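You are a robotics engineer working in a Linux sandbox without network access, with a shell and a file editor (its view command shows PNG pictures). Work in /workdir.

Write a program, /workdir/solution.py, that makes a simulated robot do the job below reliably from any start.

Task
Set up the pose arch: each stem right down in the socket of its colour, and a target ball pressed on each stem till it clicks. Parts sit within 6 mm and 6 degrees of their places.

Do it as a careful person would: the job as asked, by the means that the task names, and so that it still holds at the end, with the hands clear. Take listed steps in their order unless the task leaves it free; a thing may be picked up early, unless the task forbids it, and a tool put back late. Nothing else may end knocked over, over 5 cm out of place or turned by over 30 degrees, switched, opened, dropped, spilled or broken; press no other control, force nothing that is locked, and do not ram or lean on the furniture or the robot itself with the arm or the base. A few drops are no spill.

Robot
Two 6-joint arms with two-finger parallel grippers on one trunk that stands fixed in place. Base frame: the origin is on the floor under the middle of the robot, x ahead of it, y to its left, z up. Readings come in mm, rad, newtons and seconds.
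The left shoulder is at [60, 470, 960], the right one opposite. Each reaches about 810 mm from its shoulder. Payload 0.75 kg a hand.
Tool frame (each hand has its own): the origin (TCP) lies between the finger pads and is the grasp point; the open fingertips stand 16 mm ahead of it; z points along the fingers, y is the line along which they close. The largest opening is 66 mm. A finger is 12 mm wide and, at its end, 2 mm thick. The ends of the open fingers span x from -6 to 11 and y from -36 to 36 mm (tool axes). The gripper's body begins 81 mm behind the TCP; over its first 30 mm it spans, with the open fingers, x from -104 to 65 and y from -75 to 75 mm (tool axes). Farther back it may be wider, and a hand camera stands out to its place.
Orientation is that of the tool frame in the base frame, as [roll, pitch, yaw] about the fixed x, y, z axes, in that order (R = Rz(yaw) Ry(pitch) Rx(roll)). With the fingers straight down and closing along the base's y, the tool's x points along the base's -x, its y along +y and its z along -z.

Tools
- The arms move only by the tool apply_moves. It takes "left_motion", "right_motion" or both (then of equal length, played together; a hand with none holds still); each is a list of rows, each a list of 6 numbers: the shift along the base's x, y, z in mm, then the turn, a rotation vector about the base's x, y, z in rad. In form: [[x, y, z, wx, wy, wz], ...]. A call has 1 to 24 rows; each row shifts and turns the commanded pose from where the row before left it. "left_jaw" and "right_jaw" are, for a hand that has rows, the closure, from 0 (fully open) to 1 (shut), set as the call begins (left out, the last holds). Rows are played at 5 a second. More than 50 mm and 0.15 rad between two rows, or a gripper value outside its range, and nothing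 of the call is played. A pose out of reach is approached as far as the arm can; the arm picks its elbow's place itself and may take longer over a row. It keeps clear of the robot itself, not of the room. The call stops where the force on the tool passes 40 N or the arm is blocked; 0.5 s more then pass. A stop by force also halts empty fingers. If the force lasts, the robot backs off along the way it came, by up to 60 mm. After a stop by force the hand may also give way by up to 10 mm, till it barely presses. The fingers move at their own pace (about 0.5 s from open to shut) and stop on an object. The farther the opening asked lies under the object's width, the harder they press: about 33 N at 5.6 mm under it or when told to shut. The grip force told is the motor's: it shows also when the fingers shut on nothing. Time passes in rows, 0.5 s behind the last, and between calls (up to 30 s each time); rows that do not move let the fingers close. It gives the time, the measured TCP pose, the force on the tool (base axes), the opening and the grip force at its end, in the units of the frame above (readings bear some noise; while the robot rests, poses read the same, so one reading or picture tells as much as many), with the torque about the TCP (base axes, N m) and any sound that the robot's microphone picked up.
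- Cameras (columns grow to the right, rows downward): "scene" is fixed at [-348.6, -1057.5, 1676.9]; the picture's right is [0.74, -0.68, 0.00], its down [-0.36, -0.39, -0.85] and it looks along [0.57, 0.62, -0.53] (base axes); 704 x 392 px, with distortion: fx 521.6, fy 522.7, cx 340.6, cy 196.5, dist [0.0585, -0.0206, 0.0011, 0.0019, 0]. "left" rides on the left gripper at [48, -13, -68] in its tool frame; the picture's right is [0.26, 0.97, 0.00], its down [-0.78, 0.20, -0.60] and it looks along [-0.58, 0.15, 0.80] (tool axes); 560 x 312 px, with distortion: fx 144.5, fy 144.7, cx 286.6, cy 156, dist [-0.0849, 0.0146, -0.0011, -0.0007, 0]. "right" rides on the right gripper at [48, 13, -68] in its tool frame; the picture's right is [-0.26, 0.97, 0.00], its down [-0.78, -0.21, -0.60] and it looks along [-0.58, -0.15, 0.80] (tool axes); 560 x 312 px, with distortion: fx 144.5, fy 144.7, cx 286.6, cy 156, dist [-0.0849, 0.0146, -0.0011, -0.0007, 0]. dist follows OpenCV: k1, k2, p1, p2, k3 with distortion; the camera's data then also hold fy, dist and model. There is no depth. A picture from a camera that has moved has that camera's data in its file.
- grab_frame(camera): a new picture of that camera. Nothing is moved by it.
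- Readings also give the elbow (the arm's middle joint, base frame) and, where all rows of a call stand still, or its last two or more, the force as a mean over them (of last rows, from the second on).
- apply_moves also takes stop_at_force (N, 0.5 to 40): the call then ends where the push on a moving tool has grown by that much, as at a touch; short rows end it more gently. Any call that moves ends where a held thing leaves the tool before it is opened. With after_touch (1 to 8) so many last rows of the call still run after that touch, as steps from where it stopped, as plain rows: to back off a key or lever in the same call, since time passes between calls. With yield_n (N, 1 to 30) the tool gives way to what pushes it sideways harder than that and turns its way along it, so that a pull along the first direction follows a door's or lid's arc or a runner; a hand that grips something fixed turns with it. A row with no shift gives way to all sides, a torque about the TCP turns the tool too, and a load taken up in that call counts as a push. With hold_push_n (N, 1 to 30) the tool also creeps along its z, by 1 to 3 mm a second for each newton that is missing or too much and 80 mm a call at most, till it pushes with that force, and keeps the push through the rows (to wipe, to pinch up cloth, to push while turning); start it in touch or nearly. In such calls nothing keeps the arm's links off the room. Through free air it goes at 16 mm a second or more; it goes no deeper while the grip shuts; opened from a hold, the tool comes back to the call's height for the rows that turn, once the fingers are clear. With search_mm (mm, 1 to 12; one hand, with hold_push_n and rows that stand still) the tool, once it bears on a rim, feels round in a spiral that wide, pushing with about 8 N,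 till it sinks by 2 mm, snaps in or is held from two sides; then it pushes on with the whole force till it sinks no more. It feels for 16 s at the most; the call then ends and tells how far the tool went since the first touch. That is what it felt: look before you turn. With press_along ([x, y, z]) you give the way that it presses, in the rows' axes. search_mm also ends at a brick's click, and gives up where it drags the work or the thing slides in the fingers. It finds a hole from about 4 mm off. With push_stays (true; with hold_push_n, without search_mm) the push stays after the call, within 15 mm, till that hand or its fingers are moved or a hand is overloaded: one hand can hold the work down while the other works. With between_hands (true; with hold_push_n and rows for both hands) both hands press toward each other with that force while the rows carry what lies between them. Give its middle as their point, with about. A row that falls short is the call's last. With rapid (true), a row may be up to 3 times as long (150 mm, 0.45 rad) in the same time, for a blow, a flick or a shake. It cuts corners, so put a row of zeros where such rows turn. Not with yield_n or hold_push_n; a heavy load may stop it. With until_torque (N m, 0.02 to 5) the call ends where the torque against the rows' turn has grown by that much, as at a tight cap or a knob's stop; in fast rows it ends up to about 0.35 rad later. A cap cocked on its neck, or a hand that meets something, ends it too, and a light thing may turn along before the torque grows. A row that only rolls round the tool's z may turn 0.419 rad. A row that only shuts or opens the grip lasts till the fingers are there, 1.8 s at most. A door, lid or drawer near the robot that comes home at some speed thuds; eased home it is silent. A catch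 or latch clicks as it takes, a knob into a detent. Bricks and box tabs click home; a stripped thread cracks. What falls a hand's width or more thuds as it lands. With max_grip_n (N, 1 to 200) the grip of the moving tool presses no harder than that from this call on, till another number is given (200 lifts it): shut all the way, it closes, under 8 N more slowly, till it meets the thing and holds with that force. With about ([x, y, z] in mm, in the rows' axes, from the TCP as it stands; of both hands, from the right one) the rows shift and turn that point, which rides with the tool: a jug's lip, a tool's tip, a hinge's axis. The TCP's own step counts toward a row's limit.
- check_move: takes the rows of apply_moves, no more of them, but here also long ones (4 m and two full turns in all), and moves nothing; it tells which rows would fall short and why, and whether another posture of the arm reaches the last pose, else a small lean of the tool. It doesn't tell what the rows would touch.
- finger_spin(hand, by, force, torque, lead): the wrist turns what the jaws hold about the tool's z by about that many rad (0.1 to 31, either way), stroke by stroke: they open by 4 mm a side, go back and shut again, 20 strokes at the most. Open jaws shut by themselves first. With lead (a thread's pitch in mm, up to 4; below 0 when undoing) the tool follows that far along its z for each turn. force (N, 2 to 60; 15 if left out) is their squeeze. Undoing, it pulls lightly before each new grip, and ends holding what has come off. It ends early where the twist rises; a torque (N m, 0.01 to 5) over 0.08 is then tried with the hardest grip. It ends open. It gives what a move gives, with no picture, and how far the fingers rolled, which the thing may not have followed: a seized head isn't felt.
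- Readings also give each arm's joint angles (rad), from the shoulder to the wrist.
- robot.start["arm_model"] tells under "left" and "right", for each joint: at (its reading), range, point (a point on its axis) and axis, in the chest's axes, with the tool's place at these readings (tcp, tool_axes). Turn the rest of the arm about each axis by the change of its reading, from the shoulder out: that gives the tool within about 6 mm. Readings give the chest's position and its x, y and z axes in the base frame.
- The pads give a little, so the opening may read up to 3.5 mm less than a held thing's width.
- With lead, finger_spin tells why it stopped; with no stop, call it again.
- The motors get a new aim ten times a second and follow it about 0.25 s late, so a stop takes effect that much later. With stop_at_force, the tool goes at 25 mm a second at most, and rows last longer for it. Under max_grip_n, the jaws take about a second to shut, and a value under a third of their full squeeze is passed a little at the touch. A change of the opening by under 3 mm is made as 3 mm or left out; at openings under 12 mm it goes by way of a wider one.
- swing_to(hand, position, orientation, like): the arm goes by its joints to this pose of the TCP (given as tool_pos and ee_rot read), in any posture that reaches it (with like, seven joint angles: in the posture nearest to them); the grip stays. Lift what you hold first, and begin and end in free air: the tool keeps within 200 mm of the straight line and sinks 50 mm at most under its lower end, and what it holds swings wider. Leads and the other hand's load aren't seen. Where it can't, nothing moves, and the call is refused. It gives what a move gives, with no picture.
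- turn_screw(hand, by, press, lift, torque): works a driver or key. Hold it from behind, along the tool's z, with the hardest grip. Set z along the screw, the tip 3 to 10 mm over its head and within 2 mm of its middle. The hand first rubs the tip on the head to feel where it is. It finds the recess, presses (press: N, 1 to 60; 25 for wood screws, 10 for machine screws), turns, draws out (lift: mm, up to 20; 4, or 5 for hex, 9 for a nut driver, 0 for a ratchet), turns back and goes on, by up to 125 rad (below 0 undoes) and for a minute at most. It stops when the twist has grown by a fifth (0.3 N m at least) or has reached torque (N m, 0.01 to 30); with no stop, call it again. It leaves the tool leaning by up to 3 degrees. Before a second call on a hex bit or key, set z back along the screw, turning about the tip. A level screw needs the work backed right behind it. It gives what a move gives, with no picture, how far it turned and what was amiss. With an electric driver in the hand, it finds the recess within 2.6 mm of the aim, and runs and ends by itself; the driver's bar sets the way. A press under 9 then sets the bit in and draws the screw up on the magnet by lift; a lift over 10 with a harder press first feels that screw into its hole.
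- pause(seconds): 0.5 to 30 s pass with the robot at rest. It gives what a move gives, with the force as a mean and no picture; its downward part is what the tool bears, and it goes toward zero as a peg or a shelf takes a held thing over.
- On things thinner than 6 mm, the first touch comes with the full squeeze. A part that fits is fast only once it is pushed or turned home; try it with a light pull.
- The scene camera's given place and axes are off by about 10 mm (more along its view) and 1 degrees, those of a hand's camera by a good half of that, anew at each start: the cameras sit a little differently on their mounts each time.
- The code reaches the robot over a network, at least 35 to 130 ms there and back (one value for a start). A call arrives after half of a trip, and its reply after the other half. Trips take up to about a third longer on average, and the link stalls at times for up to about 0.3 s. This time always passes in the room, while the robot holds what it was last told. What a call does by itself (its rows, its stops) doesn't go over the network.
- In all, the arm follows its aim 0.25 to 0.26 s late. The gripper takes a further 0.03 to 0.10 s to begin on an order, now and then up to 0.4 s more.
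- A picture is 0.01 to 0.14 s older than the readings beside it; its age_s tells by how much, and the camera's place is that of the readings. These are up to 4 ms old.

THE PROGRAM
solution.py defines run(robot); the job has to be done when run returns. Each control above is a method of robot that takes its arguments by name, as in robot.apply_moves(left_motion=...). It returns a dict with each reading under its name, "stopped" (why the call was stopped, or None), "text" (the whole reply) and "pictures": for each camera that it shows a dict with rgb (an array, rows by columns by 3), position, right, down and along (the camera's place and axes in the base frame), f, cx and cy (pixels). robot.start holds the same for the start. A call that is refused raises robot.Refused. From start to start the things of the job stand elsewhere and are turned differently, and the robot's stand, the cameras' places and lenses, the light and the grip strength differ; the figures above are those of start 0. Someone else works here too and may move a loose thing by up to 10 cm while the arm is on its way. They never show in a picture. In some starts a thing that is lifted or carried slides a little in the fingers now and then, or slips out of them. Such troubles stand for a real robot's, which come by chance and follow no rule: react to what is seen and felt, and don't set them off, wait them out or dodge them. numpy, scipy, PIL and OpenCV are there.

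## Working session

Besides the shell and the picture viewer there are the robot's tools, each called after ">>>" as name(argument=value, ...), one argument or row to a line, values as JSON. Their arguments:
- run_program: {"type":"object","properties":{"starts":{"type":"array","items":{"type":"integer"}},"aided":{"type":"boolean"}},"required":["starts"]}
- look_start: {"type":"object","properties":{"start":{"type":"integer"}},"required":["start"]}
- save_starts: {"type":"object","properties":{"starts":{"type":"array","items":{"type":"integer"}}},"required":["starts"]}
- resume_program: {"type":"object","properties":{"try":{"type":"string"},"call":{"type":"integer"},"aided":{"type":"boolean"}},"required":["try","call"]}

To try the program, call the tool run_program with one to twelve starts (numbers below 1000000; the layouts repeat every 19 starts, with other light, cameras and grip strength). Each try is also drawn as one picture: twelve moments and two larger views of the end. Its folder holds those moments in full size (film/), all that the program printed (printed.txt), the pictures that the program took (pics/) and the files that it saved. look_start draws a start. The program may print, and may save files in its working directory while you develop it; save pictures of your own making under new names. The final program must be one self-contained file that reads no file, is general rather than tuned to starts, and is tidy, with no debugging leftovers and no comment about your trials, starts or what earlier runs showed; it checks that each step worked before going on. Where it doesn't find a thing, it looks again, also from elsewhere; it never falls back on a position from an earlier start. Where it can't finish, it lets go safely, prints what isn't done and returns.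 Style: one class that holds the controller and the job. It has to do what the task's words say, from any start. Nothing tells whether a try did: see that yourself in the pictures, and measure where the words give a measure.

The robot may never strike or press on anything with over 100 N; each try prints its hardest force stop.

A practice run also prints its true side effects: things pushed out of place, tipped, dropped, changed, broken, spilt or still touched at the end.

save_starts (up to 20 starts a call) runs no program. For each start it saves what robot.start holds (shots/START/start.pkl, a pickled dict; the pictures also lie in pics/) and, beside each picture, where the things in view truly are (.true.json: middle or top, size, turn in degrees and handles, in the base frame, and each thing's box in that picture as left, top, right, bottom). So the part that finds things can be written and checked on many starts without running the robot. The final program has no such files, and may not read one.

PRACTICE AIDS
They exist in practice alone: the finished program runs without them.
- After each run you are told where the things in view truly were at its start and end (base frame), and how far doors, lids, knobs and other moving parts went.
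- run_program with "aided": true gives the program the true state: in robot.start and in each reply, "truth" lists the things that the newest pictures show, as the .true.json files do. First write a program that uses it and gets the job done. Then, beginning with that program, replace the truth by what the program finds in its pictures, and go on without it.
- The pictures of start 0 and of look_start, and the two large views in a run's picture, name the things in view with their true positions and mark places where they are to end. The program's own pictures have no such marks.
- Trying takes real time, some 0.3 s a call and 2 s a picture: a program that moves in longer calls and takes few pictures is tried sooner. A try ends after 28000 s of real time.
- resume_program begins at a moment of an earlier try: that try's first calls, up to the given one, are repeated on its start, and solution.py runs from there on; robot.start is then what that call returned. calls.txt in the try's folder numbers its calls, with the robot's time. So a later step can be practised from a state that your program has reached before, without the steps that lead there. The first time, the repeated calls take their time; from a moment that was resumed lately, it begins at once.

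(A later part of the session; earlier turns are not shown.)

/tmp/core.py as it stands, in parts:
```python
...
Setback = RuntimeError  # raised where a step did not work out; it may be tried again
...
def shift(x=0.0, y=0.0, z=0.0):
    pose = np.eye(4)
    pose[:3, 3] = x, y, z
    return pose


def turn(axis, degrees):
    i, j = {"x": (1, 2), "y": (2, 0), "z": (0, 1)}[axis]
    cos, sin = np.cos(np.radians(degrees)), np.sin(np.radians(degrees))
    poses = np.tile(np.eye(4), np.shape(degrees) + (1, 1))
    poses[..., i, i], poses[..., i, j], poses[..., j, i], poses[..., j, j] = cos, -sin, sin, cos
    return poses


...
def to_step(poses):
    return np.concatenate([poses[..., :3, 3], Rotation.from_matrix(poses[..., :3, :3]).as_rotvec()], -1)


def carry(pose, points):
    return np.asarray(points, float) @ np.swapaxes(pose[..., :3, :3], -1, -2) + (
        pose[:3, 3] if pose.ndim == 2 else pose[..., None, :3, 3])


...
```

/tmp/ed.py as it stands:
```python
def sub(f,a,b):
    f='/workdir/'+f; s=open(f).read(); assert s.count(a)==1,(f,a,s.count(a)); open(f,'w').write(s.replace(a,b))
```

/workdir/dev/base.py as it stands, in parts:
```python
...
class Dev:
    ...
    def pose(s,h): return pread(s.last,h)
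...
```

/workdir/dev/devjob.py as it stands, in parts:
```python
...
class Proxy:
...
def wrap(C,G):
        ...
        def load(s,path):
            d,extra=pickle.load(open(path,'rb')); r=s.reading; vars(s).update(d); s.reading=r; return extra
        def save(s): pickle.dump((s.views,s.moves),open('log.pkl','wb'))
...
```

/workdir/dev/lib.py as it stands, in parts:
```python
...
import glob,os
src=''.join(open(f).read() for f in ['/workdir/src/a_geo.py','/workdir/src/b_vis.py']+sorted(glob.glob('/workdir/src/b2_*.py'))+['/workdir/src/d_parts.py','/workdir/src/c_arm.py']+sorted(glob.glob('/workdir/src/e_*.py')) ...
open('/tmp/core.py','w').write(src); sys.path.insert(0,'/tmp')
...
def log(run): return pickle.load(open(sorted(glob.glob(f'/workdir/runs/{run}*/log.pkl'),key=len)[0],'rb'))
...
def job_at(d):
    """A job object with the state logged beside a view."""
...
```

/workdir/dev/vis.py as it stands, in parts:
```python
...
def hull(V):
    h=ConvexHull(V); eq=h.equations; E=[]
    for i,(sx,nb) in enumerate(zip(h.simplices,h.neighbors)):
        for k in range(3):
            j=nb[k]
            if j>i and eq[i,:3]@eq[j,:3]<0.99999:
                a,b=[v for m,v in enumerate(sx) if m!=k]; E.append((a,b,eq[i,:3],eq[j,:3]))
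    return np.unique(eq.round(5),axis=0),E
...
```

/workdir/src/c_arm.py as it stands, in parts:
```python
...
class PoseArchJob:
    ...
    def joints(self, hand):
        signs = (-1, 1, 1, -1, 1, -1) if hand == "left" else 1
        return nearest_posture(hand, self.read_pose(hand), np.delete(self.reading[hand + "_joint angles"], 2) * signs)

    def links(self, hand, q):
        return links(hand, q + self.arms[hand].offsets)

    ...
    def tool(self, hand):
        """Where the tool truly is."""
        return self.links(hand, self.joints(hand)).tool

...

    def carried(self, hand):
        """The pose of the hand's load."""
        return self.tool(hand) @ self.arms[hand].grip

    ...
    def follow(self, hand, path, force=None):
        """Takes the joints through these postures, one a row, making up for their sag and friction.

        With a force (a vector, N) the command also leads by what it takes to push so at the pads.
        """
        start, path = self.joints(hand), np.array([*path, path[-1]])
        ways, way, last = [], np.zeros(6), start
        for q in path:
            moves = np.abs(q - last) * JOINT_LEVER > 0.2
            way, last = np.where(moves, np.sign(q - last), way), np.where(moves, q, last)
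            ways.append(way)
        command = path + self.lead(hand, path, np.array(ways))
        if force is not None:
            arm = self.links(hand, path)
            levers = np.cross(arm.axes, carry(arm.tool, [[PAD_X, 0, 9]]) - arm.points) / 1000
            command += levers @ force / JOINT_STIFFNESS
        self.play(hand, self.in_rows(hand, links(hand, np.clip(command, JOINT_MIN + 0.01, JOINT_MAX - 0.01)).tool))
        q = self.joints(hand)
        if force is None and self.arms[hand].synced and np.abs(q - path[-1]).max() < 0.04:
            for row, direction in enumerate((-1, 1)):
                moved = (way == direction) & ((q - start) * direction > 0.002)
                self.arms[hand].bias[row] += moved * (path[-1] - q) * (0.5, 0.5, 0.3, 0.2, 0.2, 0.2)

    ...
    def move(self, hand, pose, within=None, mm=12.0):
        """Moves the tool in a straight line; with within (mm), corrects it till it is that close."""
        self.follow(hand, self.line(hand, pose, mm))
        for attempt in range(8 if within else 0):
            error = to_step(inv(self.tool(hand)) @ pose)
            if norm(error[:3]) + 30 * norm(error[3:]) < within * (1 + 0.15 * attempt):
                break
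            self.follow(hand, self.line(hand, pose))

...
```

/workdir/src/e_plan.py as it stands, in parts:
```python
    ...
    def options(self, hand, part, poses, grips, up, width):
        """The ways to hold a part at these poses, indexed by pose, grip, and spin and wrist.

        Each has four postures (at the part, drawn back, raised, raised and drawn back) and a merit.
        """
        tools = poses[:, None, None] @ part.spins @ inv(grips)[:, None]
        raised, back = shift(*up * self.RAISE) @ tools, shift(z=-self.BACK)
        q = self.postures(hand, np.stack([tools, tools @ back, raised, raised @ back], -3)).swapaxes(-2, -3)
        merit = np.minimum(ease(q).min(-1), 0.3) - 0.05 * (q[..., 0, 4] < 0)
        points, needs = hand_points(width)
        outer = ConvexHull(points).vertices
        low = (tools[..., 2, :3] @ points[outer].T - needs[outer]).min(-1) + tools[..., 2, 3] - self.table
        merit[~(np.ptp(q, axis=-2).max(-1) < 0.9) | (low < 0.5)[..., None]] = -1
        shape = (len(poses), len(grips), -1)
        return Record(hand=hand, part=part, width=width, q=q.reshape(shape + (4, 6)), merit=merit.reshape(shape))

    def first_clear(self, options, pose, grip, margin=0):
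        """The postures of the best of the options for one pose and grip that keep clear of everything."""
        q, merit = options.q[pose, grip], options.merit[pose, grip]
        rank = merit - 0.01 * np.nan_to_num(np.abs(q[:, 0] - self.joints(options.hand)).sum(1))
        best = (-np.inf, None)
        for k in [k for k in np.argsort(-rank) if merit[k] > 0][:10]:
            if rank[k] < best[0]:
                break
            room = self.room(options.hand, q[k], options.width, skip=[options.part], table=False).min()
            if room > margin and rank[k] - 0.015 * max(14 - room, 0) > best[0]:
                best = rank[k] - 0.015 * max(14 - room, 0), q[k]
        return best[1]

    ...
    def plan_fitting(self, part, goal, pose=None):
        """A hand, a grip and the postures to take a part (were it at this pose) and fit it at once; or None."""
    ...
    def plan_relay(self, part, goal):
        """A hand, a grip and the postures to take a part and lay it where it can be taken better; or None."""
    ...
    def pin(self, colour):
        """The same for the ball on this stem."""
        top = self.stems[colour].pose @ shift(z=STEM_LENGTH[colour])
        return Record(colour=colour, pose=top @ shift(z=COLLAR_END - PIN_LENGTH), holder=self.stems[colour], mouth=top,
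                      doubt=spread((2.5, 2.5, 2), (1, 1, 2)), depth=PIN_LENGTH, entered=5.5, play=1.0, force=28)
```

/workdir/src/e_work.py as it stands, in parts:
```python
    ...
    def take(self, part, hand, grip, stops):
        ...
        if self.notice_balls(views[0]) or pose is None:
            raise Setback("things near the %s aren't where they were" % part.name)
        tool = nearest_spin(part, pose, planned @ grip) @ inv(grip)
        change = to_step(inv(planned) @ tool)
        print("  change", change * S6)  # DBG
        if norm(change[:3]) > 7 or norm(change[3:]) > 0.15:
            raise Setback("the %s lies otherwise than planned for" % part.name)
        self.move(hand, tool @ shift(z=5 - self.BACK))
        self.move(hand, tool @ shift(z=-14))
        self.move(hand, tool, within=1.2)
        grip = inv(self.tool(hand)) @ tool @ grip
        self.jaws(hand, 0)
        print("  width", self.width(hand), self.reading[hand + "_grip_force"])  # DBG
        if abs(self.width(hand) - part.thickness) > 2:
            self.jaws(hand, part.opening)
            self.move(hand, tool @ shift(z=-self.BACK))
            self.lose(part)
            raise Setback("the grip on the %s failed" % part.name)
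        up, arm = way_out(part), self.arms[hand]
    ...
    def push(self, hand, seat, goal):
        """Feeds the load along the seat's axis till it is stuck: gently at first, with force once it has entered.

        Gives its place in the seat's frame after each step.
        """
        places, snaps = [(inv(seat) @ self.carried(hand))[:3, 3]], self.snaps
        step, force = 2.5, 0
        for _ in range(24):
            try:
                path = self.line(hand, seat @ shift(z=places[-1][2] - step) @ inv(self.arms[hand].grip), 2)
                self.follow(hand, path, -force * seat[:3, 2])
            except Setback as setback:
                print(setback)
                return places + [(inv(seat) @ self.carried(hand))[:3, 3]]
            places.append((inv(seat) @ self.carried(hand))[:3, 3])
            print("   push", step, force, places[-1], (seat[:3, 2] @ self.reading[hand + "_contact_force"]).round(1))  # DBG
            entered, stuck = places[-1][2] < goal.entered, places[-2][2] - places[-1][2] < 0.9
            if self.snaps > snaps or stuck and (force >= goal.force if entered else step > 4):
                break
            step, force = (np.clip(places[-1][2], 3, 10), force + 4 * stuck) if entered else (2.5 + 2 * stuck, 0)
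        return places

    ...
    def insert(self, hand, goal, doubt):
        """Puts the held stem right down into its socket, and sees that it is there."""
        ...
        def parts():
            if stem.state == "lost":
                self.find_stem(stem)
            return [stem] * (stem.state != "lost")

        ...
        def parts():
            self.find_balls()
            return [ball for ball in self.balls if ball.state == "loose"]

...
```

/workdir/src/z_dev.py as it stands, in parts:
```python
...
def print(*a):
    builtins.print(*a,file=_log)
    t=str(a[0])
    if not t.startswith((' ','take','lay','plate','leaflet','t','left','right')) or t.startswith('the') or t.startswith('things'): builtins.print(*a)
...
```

```bash
cd /workdir && cat > /tmp/q5.py <<'EOF'
import sys,glob,pickle,numpy as np,re
np.set_printoptions(precision=1,suppress=True,linewidth=200)
runs=sorted(sum([glob.glob(f'/workdir/runs/{p}*') for p in sys.argv[1:]],[]))
for r in runs:
    V,M=pickle.load(open(r+'/log.pkl','rb'))
    seen=[];out=[]
    for v in V:
        for t in v['truth'] or []:
            c=np.array(t['centre'])
            if (t['name']=='target ball' and c[2]<770) or t['name']=='leaflet' or ('stem' in t['name'] and c[2]<760):
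                if not any(n==t['name'] and np.linalg.norm(c-s)<2.5 for n,s in seen):
                    seen.append((t['name'],c))
                    if v['call']>48: out.append('%d %s %s'%(v['call'],t['name'].replace('target ','').replace(' stem',''),c[:2].astype(int)))
    fz=[(m[0],round(m[5][2])) for m in M if m[7]!='push' and m[5][2]>10]
    print(r[-8:],'; '.join(out),'| Fz',fz[:1],len(fz),max([f[1] for f in fz],default=0))
EOF
python /tmp/q5.py 028 029 031 | cut -c1-220; grep -l "thud" runs/02[89]*/*.txt runs/031*/*.txt
```

```text
8_start1 178 purple [ 295 -121] | Fz [(370, 20)] 9 24
8_start4 203 purple [386 -69]; 272 blue [387 -70]; 556 ball [351 -33] | Fz [(277, 10)] 9 13
_start12 184 purple [ 337 -105]; 269 blue [ 297 -140]; 568 ball [299 -68] | Fz [] 0 0
_start15 182 purple [344 -70]; 262 blue [346 -66]; 579 ball [352 -36] | Fz [] 0 0
_start16 183 purple [292 169]; 244 blue [293 171]; 520 ball [300 -11] | Fz [] 0 0
_start17 76 green [397 -92]; 219 purple [397 -90]; 299 blue [398  49]; 611 ball [401 -17] | Fz [(228, 11)] 7 13
9_start5 192 purple [295 135]; 254 blue [295 135]; 607 ball [299 -10] | Fz [] 0 0
start190 178 purple [345 -90]; 245 blue [ 345 -124]; 401 ball [ 538 -269]; 607 ball [342 -59] | Fz [] 0 0
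start193 182 purple [247 118]; 246 blue [246 121]; 519 ball [322 -22] | Fz [] 0 0
start196 188 purple [324 -91]; 263 blue [243 121]; 587 ball [320 -17] | Fz [(397, 12)] 3 31
start197 183 purple [ 334 -106]; 251 blue [ 294 -108]; 556 ball [300 -70] | Fz [] 0 0
start198 194 purple [383  65]; 266 blue [384  65]; 648 ball [352  -6] | Fz [] 0 0
start199 191 purple [395 -24]; 276 blue [395 -24]; 482 ball [403   8]; 600 ball [395  16] | Fz [] 0 0
start200 193 purple [344 -75]; 268 blue [386  68]; 564 ball [350 -39] | Fz [] 0 0
start201 178 purple [424  80]; 412 ball [351  14] | Fz [] 0 0
start203 192 purple [425  65]; 257 blue [385  64]; 706 ball [343 -30] | Fz [] 0 0
start204 197 purple [424  62]; 263 blue [384  66]; 601 ball [351  30] | Fz [] 0 0
start208 193 purple [293 133]; 259 blue [294 135]; 769 ball [290  27] | Fz [] 0 0
```

```bash
cd /workdir && python - <<'EOF'
import sys; sys.path.insert(0,'/tmp')
from ed import sub
# table clearance preference
sub('src/e_plan.py','''        return Record(hand=hand, part=part, width=width, q=q.reshape(shape + (4, 6)), merit=merit.reshape(shape))
''','''        return Record(hand=hand, part=part, width=width, q=q.reshape(shape + (4, 6)), merit=merit.reshape(shape),
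                      low=np.repeat(low, 2, -1))
''')
sub('src/e_plan.py','''        rank = merit - 0.01 * np.nan_to_num(np.abs(q[:, 0] - self.joints(options.hand)).sum(1))
''','''        rank = (merit - 0.01 * np.nan_to_num(np.abs(q[:, 0] - self.joints(options.hand)).sum(1))
                + 0.025 * np.minimum(options.low[pose, grip], 7))
''')
sub('src/e_plan.py','''Each has four postures (at the part, drawn back, raised, raised and drawn back) and a merit.''','''Each has four postures (at the part, drawn back, raised, raised and drawn back), a merit,
        and the height of the hand's lowest point over the table.''')
# no correcting or learning while bearing on something
sub('src/c_arm.py','''    def carried(self, hand):''','''    def bears(self, hand):
        """Whether the hand rests on something; friction alone doesn't read as this much force upward."""
        return self.reading[hand + "_contact_force"][2] > 9

    def carried(self, hand):''')
sub('src/c_arm.py','''        if force is None and self.arms[hand].synced and np.abs(q - path[-1]).max() < 0.04:''','''        if force is None and self.arms[hand].synced and not self.bears(hand) and np.abs(q - path[-1]).max() < 0.04:''')
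sub('src/c_arm.py','''            if norm(error[:3]) + 30 * norm(error[3:]) < within * (1 + 0.15 * attempt):''','''            if norm(error[:3]) + 30 * norm(error[3:]) < within * (1 + 0.15 * attempt) or self.bears(hand):''')
sub('src/c_arm.py','''with within (mm), corrects it till it is that close."""''','''with within (mm), corrects it till it is that close or touches down."""''')
# gentle last approach
sub('src/e_work.py','''        self.move(hand, tool @ shift(z=-14))
        self.move(hand, tool, within=1.2)
''','''        for short in (14, 3):
            self.move(hand, tool @ shift(z=-short))
        if not self.bears(hand):
            self.move(hand, tool, within=1.2)
''')
# more patience above the rim
sub('src/e_work.py','''            if self.snaps > snaps or stuck and (force >= goal.force if entered else step > 4):
                break
            step, force = (np.clip(places[-1][2], 3, 10), force + 4 * stuck) if entered else (2.5 + 2 * stuck, 0)
''','''            longest = 4.5 if places[-1][2] < goal.depth + 2 else 6.5  # above the rim, only friction holds it back
            if self.snaps > snaps or stuck and (force >= goal.force if entered else step >= longest):
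                break
            step, force = (np.clip(places[-1][2], 3, 10), force + 4 * stuck) if entered else (step + 2 if stuck else 2.5, 0)
''')
EOF
cat > src/z_fault.py <<'EOF'

import sys,pickle,time,builtins,json; sys.path.insert(0,'/workdir/dev')
import devjob
S6=np.array([1,1,1,57.3,57.3,57.3])
_log=open('log.txt','w',buffering=1)
def print(*a):
    builtins.print(*a,file=_log)
    t=str(a[0])
    if not t.startswith((' ','take','lay','plate','leaflet','t','left','right')) or t.startswith('the') or t.startswith('things'): builtins.print(*[str(x)[:110] for x in a])
devjob.print=print
CFG=json.load(open('/workdir/dev/faults.json'))
def run(robot):
    rng=np.random.default_rng(int(robot.start['pictures']['scene']['rgb'].sum()))
    class F(devjob.wrap(PoseArchJob,globals())):
        drop=None; left=CFG['most']
        def take(s,part,hand,grip,stops):
            s.drop=None
            if s.left>0 and rng.random()<CFG['drop_stem' if part.colour else 'drop_ball']:
                s.drop=int(rng.integers(2,6) if rng.random()<CFG['early'] else rng.integers(6,45))
            return super().take(part,hand,grip,stops)
        def fetch(s,goal,parts):
            if s.left>0 and parts[0].state=='loose' and rng.random()<CFG['move']:
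                p=min(parts,key=lambda part: norm(part.pose[:3,3]-goal.pose[:3,3])); a=rng.random()*6.283; r=rng.uniform(15,100); c=p.pose[:3,3]; s.left-=1
                p.pose=shift(r*np.cos(a),r*np.sin(a))@shift(*c)@turn('z',rng.uniform(-30,30))@shift(*-c)@p.pose
                print('FAULT moved',p.name,round(r),s.calls)
            return super().fetch(goal,parts)
        def play(s,hand,aims,**o):
            arm=s.arms[hand]
            if arm.load is not None and s.drop is not None and not o:
                if len(aims)>s.drop:
                    n,s.drop=s.drop,None; s.left-=1
                    if n: super().play(hand,aims[:n])
                    print('FAULT drop',arm.load.name,carry(inv(s.arch.pose),carry(s.carried(hand),arm.load.hull.mean(0))).round(),s.calls)
                    super().play(hand,np.repeat(arm.aim[None],3,0),**{hand+'_jaw':1-(arm.load.thickness+10)/66})
                    super().play(hand,np.repeat(arm.aim[None],2,0),**{hand+'_jaw':1})
                    raise Setback('FAULT stop')
                s.drop-=len(aims)
            return super().play(hand,aims,**o)
    J=F(robot)
    try: J.run()
    finally:
        J.save()
        L=open('log.txt').read().split('\n')
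        builtins.print('pecks',[int(l.split()[4]) for l in L if 'PECK' in l and ' in ' in l],'misses',sum('PECK' in l and ' miss ' in l for l in L),'takes',sum(l.startswith('take') for l in L))
EOF
echo '{"most":4,"drop_stem":0.2,"drop_ball":0.25,"early":0.7,"move":0.15}' > dev/faults.json; ./mk.sh z_fault.py; cat /tmp/t2.py | head -20; python - <<'EOF'
import sys; sys.path.insert(0,'/workdir/dev')
from lib import *
V,M=log('031_start196'); d=[v for v in V if v['call']==552][0]; J=job_at(d)
b=[b for b in J.balls if b.state=='loose'][0]
h,g,st=J.plan_fitting(b,J.pin('red')) or J.plan_relay(b,J.pin('red'))
print(h,to_step(g)*S6,J.links(h,st[0]).tool[:3,2],carry(inv(J.arch.pose),b.pose[:3,3]))
EOF
```

```text
import sys; sys.path.insert(0,'/workdir/dev')
from lib import *
V,M=log('019_start0')
for d in V:
    if d['load'] and d['by'][0]=='take':
        J=job_at(d); h=d['hand']; part=J.arms[h].load
        goal=J.socket(part.colour) if part.colour else J.pin([c for c in ("green", "blue", "yellow", "purple", "red")][0])
        if part.colour is None: continue
        t=time.time()
        poses,onward=J.spots(part,goal)
        stops=J.plan_laying(h,goal)
        pose=J.links(h,stops[0]).tool@J.arms[h].grip
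        loc=inv(J.arch.pose)@pose
        mid=carry(loc,part.hull.mean(0))
        print(d['call'],part.name,h,'mid',mid,'axis',loc[:3,2],'onward max',onward.max().round(2),(onward>0).sum(),len(onward),'plan',J.plan_fitting(part,goal,pose) is not None,round(time.time()-t,1))
right [   3.      0.      6.5    -0.   -105.01   -0.  ] [-0.17 -0.03 -0.98] [-189.2  -406.41   14.05]
```

>>> run_program(
  starts=[380,381,383,385,389,392],
  aided=true,
)

```text
start 380: the program ran to its end; ended at 1067 s after 699 calls; force stops 0; side effects: none; picture: runs/032_start380/film.png
truly, at the start (base frame, mm): red stem middle [420.0, 225.0, 788.0], turned -90.0 degrees; yellow stem middle [420.0, 360.0, 798.0], turned -90.0 degrees; green stem middle [420.0, 180.0, 808.0], turned -90.0 degrees; blue stem middle [420.0, 270.0, 798.0], turned -90.0 degrees; purple stem middle [420.0, 315.0, 788.0], turned -90.0 degrees; target ball middle [425.0, -65.0, 753.0], turned 165.0 degrees; target ball middle [524.0, -237.0, 752.0], turned -175.0 degrees; target ball middle [536.0, -266.0, 753.0], turned 131.0 degrees; target ball middle [595.0, -310.0, 753.0], turned 128.0 degrees; target ball middle [612.0, -479.0, 753.0], turned 84.0 degrees
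truly, at the end (base frame, mm): red stem middle [560.0, 131.0, 799.0], turned 90.0 degrees; yellow stem middle [542.0, 62.0, 842.0], turned -90.0 degrees; green stem middle [560.0, -20.0, 868.0], turned -90.0 degrees; blue stem middle [542.0, -102.0, 842.0], turned -6.0 degrees; purple stem middle [560.0, -171.0, 799.0], turned 0.0 degrees; target ball middle [560.0, -20.0, 940.0], turned -178.0 degrees; target ball middle [521.0, -122.0, 897.0], turned 130.0 degrees; target ball middle [521.0, 82.0, 897.0], turned 107.0 degrees; target ball middle [560.0, -203.0, 840.0], turned -177.0 degrees; target ball middle [561.0, 163.0, 840.0], turned 173.0 degrees
FAULT drop green stem [-140.  199.   90.] 56
FAULT stop
FAULT moved purple stem 94 192
things near the purple stem aren't where they were
FAULT moved ball 36 580
things near the ball aren't where they were
The pose arch is set up.
pecks [0, 0, 0, 0, 0, 0, 3, 1, 1, 2] misses 7 takes 16

start 381: the program ran to its end; ended at 1272 s after 911 calls; force stops 0; side effects: none; picture: runs/032_start381/film.png
truly, at the start (base frame, mm): red stem middle [370.0, 125.0, 788.0], turned -90.0 degrees; yellow stem middle [370.0, 260.0, 798.0], turned -90.0 degrees; green stem middle [370.0, 80.0, 808.0], turned -90.0 degrees; blue stem middle [370.0, 170.0, 798.0], turned -90.0 degrees; purple stem middle [370.0, 215.0, 788.0], turned -90.0 degrees; target ball middle [393.0, -146.0, 753.0], turned -114.0 degrees; target ball middle [418.0, -273.0, 753.0], turned 33.0 degrees; target ball middle [500.0, -433.0, 753.0], turned 110.0 degrees; target ball middle [435.0, -415.0, 753.0], turned -36.0 degrees; target ball middle [304.0, -364.0, 753.0], turned 152.0 degrees; leaflet middle [739.0, -161.0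, 873.0], turned -96.0 degrees
truly, at the end (base frame, mm): red stem middle [511.0, 31.0, 799.0], turned -90.0 degrees; yellow stem middle [492.0, -38.0, 842.0], turned -90.0 degrees; green stem middle [510.0, -120.0, 868.0], turned -90.0 degrees; blue stem middle [492.0, -202.0, 842.0], turned 174.0 degrees; purple stem middle [297.0, -119.0, 746.0], turned 32.0 degrees; target ball middle [510.0, -120.0, 940.0], turned 169.0 degrees; target ball middle [471.0, -222.0, 897.0], turned -102.0 degrees; target ball middle [500.0, -433.0, 753.0], turned 110.0 degrees; target ball middle [512.0, 63.0, 840.0], turned -174.0 degrees; target ball middle [471.0, -18.0, 897.0], turned 92.0 degrees
n take a part for the purple place
no hand can take a part for the purple place
no hand can take a part for the purple place
no hand can take a part for the purple place
no hand can take a part for the purple place
no hand can take a part for the purple place
no hand can take a part for the purple place
no hand can take a part for the purple place
no hand can take a part for the purple place
no hand can take a part for the purple place
no hand can take a part for the purple place
no hand can take a part for the purple place
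no hand can take a part for the purple place
no hand can take a part for the purple place
no hand can take a part for the purple place
no hand can take a part for the purple place
no hand can take a part for the purple place
no hand can take a part for the purple place
no hand can take a part for the purple place
no hand can take a part for the purple place
no hand can take a part for the purple place
no hand can take a part for the purple place
no hand can take a part for the purple place
no hand can take a part for the purple place
no hand can take a part for the purple place
no hand can take a part for the purple place
no hand can take a part for the purple place
no hand can take a part for the purple place
no hand can take a part for the purple place
no hand can take a part for the purple place
no hand can take a part for the purple place
no hand can take a part for the purple place
no hand can take a part for the purple place
no hand can take a part for the purple place
no hand can take a part for the purple place
no hand can take a part for the purple place
no hand can take a part for the purple place
no hand can take a part for the purple place
no hand can take a part for the purple place
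no hand can take a part for the purple place
no hand can take a part for the purple place
no hand can take a part for the purple place
no hand can take a part for the purple place
no hand can take a part for the purple place
no hand can take a part for the purple place
no hand can take a part for the purple place
no hand can take a part for the purple place
no hand can take a part for the purple place
no hand can take a part for the purple place
no hand can take a part for the purple place
no hand can take a part for the purple place
no hand can take a part for the purple place
no hand can take a part for the purple place
Not done: the purple stem isn't in its socket; the purple stem has no ball
pecks [0, 0, 0, 0, 2, 0, 3, 1] misses 30 takes 11

start 383: the program ran to its end; ended at 2156 s after 1385 calls; force stops 2, the hardest at 44 N; side effects: none; picture: runs/032_start383/film.png
truly, at the start (base frame, mm): red stem middle [320.0, 225.0, 788.0], turned -90.0 degrees; yellow stem middle [320.0, 360.0, 798.0], turned -90.0 degrees; green stem middle [320.0, 180.0, 808.0], turned -90.0 degrees; blue stem middle [320.0, 270.0, 798.0], turned -90.0 degrees; purple stem middle [320.0, 315.0, 788.0], turned -90.0 degrees; target ball middle [349.0, -50.0, 753.0], turned 39.0 degrees; target ball middle [267.0, -123.0, 753.0], turned 82.0 degrees; target ball middle [300.0, -291.0, 759.0], turned -66.0 degrees; target ball middle [476.0, -307.0, 753.0], turned 151.0 degrees; target ball middle [357.0, -374.0, 753.0], turned 99.0 degrees; leaflet middle [708.0, -67.0, 873.0], turned -77.0 degrees
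truly, at the end (base frame, mm): red stem middle [460.0, 131.0, 799.0], turned 90.0 degrees; yellow stem middle [442.0, 62.0, 842.0], turned -91.0 degrees; green stem middle [496.0, -56.0, 756.0], turned -1.0 degrees; blue stem middle [442.0, -102.0, 842.0], turned 91.0 degrees; purple stem middle [420.0, -103.0, 756.0], turned 151.0 degrees; target ball middle [421.0, -122.0, 897.0], turned -55.0 degrees; target ball middle [421.0, 82.0, 897.0], turned -142.0 degrees; target ball middle [300.0, -291.0, 759.0], turned -66.0 degrees; target ball middle [460.0, 163.0, 840.0], turned 180.0 degrees; target ball middle [357.0, -374.0, 753.0], turned 99.0 degrees
r the purple place
no hand can take a part for the purple place
no hand can take a part for the purple place
no hand can take a part for the purple place
no hand can take a part for the purple place
no hand can take a part for the purple place
no hand can take a part for the purple place
no hand can take a part for the purple place
no hand can take a part for the purple place
no hand can take a part for the purple place
no hand can take a part for the purple place
no hand can take a part for the purple place
no hand can take a part for the purple place
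no hand can take a part for the purple place
no hand can take a part for the purple place
no hand can take a part for the purple place
no hand can take a part for the purple place
no hand can take a part for the green place
no hand can take a part for the green place
no hand can take a part for the green place
no hand can take a part for the green place
no hand can take a part for the green place
no hand can take a part for the green place
no hand can take a part for the green place
no hand can take a part for the green place
no hand can take a part for the green place
no hand can take a part for the green place
no hand can take a part for the green place
no hand can take a part for the green place
no hand can take a part for the green place
no hand can take a part for the green place
no hand can take a part for the green place
no hand can take a part for the green place
no hand can take a part for the green place
no hand can take a part for the green place
no hand can take a part for the purple place
no hand can take a part for the purple place
no hand can take a part for the purple place
no hand can take a part for the purple place
no hand can take a part for the purple place
no hand can take a part for the purple place
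no hand can take a part for the purple place
no hand can take a part for the purple place
no hand can take a part for the purple place
no hand can take a part for the purple place
no hand can take a part for the purple place
no hand can take a part for the purple place
no hand can take a part for the purple place
no hand can take a part for the purple place
no hand can take a part for the purple place
no hand can take a part for the purple place
no hand can take a part for the purple place
no hand can take a part for the purple place
Not done: the green stem isn't in its socket; the purple stem isn't in its socket; the green stem has no ball;
pecks [0, 0, 1, 0, 7, 9, 10] misses 51 takes 19

start 385: the program ran to its end; ended at 1064 s after 777 calls; force stops 0; side effects: none; picture: runs/032_start385/film.png
truly, at the start (base frame, mm): red stem middle [370.0, 275.0, 788.0], turned -90.0 degrees; yellow stem middle [370.0, 410.0, 798.0], turned -90.0 degrees; green stem middle [370.0, 230.0, 808.0], turned -90.0 degrees; blue stem middle [370.0, 320.0, 798.0], turned -90.0 degrees; purple stem middle [370.0, 365.0, 788.0], turned -90.0 degrees; target ball middle [284.0, -63.0, 753.0], turned 162.0 degrees; target ball middle [450.0, -240.0, 753.0], turned 123.0 degrees; target ball middle [370.0, -250.0, 765.0], turned 90.0 degrees; target ball middle [290.0, -210.0, 753.0], turned 88.0 degrees; target ball middle [262.0, -263.0, 752.0], turned 94.0 degrees
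truly, at the end (base frame, mm): red stem middle [510.0, 181.0, 799.0], turned 90.0 degrees; yellow stem middle [492.0, 112.0, 842.0], turned -90.0 degrees; green stem middle [510.0, 30.0, 868.0], turned -90.0 degrees; blue stem middle [492.0, -52.0, 842.0], turned -6.0 degrees; purple stem middle [510.0, -121.0, 799.0], turned 0.0 degrees; target ball middle [510.0, 30.0, 940.0], turned -165.0 degrees; target ball middle [509.0, -153.0, 840.0], turned -167.0 degrees; target ball middle [471.0, -72.0, 897.0], turned 118.0 degrees; target ball middle [471.0, 132.0, 897.0], turned 34.0 degrees; target ball middle [510.0, 213.0, 840.0], turned -46.0 degrees
FAULT drop purple stem [-216.  104.   22.] 224
FAULT stop
FAULT moved ball 94 447
FAULT drop ball [-209. -228.   97.] 539
FAULT stop
FAULT moved ball 81 549
things near the ball aren't where they were
things near the ball aren't where they were
The pose arch is set up.
pecks [0, 0, 0, 0, 0, 1, 6, 1, 1, 0] misses 9 takes 18

start 389: the program ran to its end; ended at 1376 s after 899 calls; force stops 0; side effects: none; picture: runs/032_start389/film.png
truly, at the start (base frame, mm): red stem middle [470.0, 325.0, 788.0], turned -90.0 degrees; yellow stem middle [470.0, 460.0, 798.0], turned -90.0 degrees; green stem middle [470.0, 280.0, 808.0], turned -90.0 degrees; blue stem middle [470.0, 370.0, 798.0], turned -90.0 degrees; purple stem middle [470.0, 415.0, 788.0], turned -90.0 degrees; target ball middle [414.0, 65.0, 753.0], turned 44.0 degrees; target ball middle [403.0, -203.0, 753.0], turned 75.0 degrees; target ball middle [592.0, -231.0, 753.0], turned 6.0 degrees; target ball middle [452.0, -262.0, 759.0], turned -14.0 degrees; target ball middle [541.0, -358.0, 753.0], turned -91.0 degrees
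truly, at the end (base frame, mm): red stem middle [603.0, 290.0, 746.0], turned -95.0 degrees; yellow stem middle [592.0, 162.0, 842.0], turned -91.0 degrees; green stem middle [610.0, 80.0, 868.0], turned -90.0 degrees; blue stem middle [592.0, -2.0, 842.0], turned -6.0 degrees; purple stem middle [610.0, -71.0, 799.0], turned 0.0 degrees; target ball middle [610.0, 80.0, 940.0], turned 178.0 degrees; target ball middle [571.0, 182.0, 897.0], turned 92.0 degrees; target ball middle [571.0, -22.0, 897.0], turned -101.0 degrees; target ball middle [611.0, -103.0, 840.0], turned 164.0 degrees; target ball middle [541.0, -358.0, 753.0], turned -91.0 degrees
ake a part for the red place
no hand can take a part for the red place
no hand can take a part for the red place
no hand can take a part for the red place
no hand can take a part for the red place
no hand can take a part for the red place
no hand can take a part for the red place
no hand can take a part for the red place
no hand can take a part for the red place
no hand can take a part for the red place
no hand can take a part for the red place
no hand can take a part for the red place
no hand can take a part for the red place
no hand can take a part for the red place
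no hand can take a part for the red place
no hand can take a part for the red place
no hand can take a part for the red place
no hand can take a part for the red place
no hand can take a part for the red place
no hand can take a part for the red place
no hand can take a part for the red place
no hand can take a part for the red place
no hand can take a part for the red place
no hand can take a part for the red place
no hand can take a part for the red place
no hand can take a part for the red place
no hand can take a part for the red place
no hand can take a part for the red place
no hand can take a part for the red place
no hand can take a part for the red place
no hand can take a part for the red place
no hand can take a part for the red place
no hand can take a part for the red place
no hand can take a part for the red place
no hand can take a part for the red place
no hand can take a part for the red place
no hand can take a part for the red place
no hand can take a part for the red place
no hand can take a part for the red place
no hand can take a part for the red place
no hand can take a part for the red place
no hand can take a part for the red place
no hand can take a part for the red place
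no hand can take a part for the red place
no hand can take a part for the red place
no hand can take a part for the red place
no hand can take a part for the red place
no hand can take a part for the red place
no hand can take a part for the red place
no hand can take a part for the red place
no hand can take a part for the red place
no hand can take a part for the red place
no hand can take a part for the red place
no hand can take a part for the red place
no hand can take a part for the red place
no hand can take a part for the red place
no hand can take a part for the red place
Not done: the red stem isn't in its socket; the red stem has no ball
pecks [0, 0, 1, 0, 1, 0, 0, 4] misses 18 takes 13

start 392: the program ran to its end; ended at 1642 s after 987 calls; force stops 0; side effects: none; picture: runs/032_start392/film.png
truly, at the start (base frame, mm): red stem middle [370.0, 175.0, 788.0], turned -90.0 degrees; yellow stem middle [370.0, 310.0, 798.0], turned -90.0 degrees; green stem middle [370.0, 130.0, 808.0], turned -90.0 degrees; blue stem middle [370.0, 220.0, 798.0], turned -90.0 degrees; purple stem middle [370.0, 265.0, 788.0], turned -90.0 degrees; target ball middle [524.0, -306.0, 753.0], turned 163.0 degrees; target ball middle [431.0, -336.0, 753.0], turned -99.0 degrees; target ball middle [279.0, -456.0, 753.0], turned 135.0 degrees; target ball middle [546.0, -468.0, 753.0], turned -147.0 degrees; target ball middle [575.0, -534.0, 753.0], turned 9.0 degrees
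truly, at the end (base frame, mm): red stem middle [510.0, 81.0, 799.0], turned 90.0 degrees; yellow stem middle [492.0, 12.0, 842.0], turned -90.0 degrees; green stem middle [510.0, -70.0, 868.0], turned -90.0 degrees; blue stem middle [427.0, 66.0, 752.0], turned 0.0 degrees; purple stem middle [510.0, -221.0, 799.0], turned 0.0 degrees; target ball middle [510.0, -70.0, 940.0], turned 176.0 degrees; target ball middle [471.0, 32.0, 897.0], turned 134.0 degrees; target ball middle [510.0, -253.0, 840.0], turned -161.0 degrees; target ball middle [510.0, 113.0, 840.0], turned 171.0 degrees; target ball middle [575.0, -534.0, 753.0], turned 9.0 degrees
he blue place
no hand can take a part for the blue place
no hand can take a part for the blue place
no hand can take a part for the blue place
no hand can take a part for the blue place
no hand can take a part for the blue place
no hand can take a part for the blue place
no hand can take a part for the blue place
no hand can take a part for the blue place
no hand can take a part for the blue place
no hand can take a part for the blue place
no hand can take a part for the blue place
no hand can take a part for the blue place
no hand can take a part for the blue place
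no hand can take a part for the blue place
no hand can take a part for the blue place
no hand can take a part for the blue place
no hand can take a part for the blue place
no hand can take a part for the blue place
no hand can take a part for the blue place
no hand can take a part for the blue place
no hand can take a part for the blue place
no hand can take a part for the blue place
no hand can take a part for the blue place
no hand can take a part for the blue place
no hand can take a part for the blue place
no hand can take a part for the blue place
no hand can take a part for the blue place
no hand can take a part for the blue place
no hand can take a part for the blue place
no hand can take a part for the blue place
no hand can take a part for the blue place
no hand can take a part for the blue place
no hand can take a part for the blue place
no hand can take a part for the blue place
no hand can take a part for the blue place
no hand can take a part for the blue place
no hand can take a part for the blue place
no hand can take a part for the blue place
no hand can take a part for the blue place
no hand can take a part for the blue place
no hand can take a part for the blue place
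no hand can take a part for the blue place
no hand can take a part for the blue place
no hand can take a part for the blue place
no hand can take a part for the blue place
no hand can take a part for the blue place
no hand can take a part for the blue place
no hand can take a part for the blue place
no hand can take a part for the blue place
no hand can take a part for the blue place
no hand can take a part for the blue place
no hand can take a part for the blue place
no hand can take a part for the blue place
no hand can take a part for the blue place
no hand can take a part for the blue place
Not done: the blue stem isn't in its socket; the blue stem has no ball
pecks [0, 0, 0, 3, 0, 1, 0, 1] misses 17 takes 15
```

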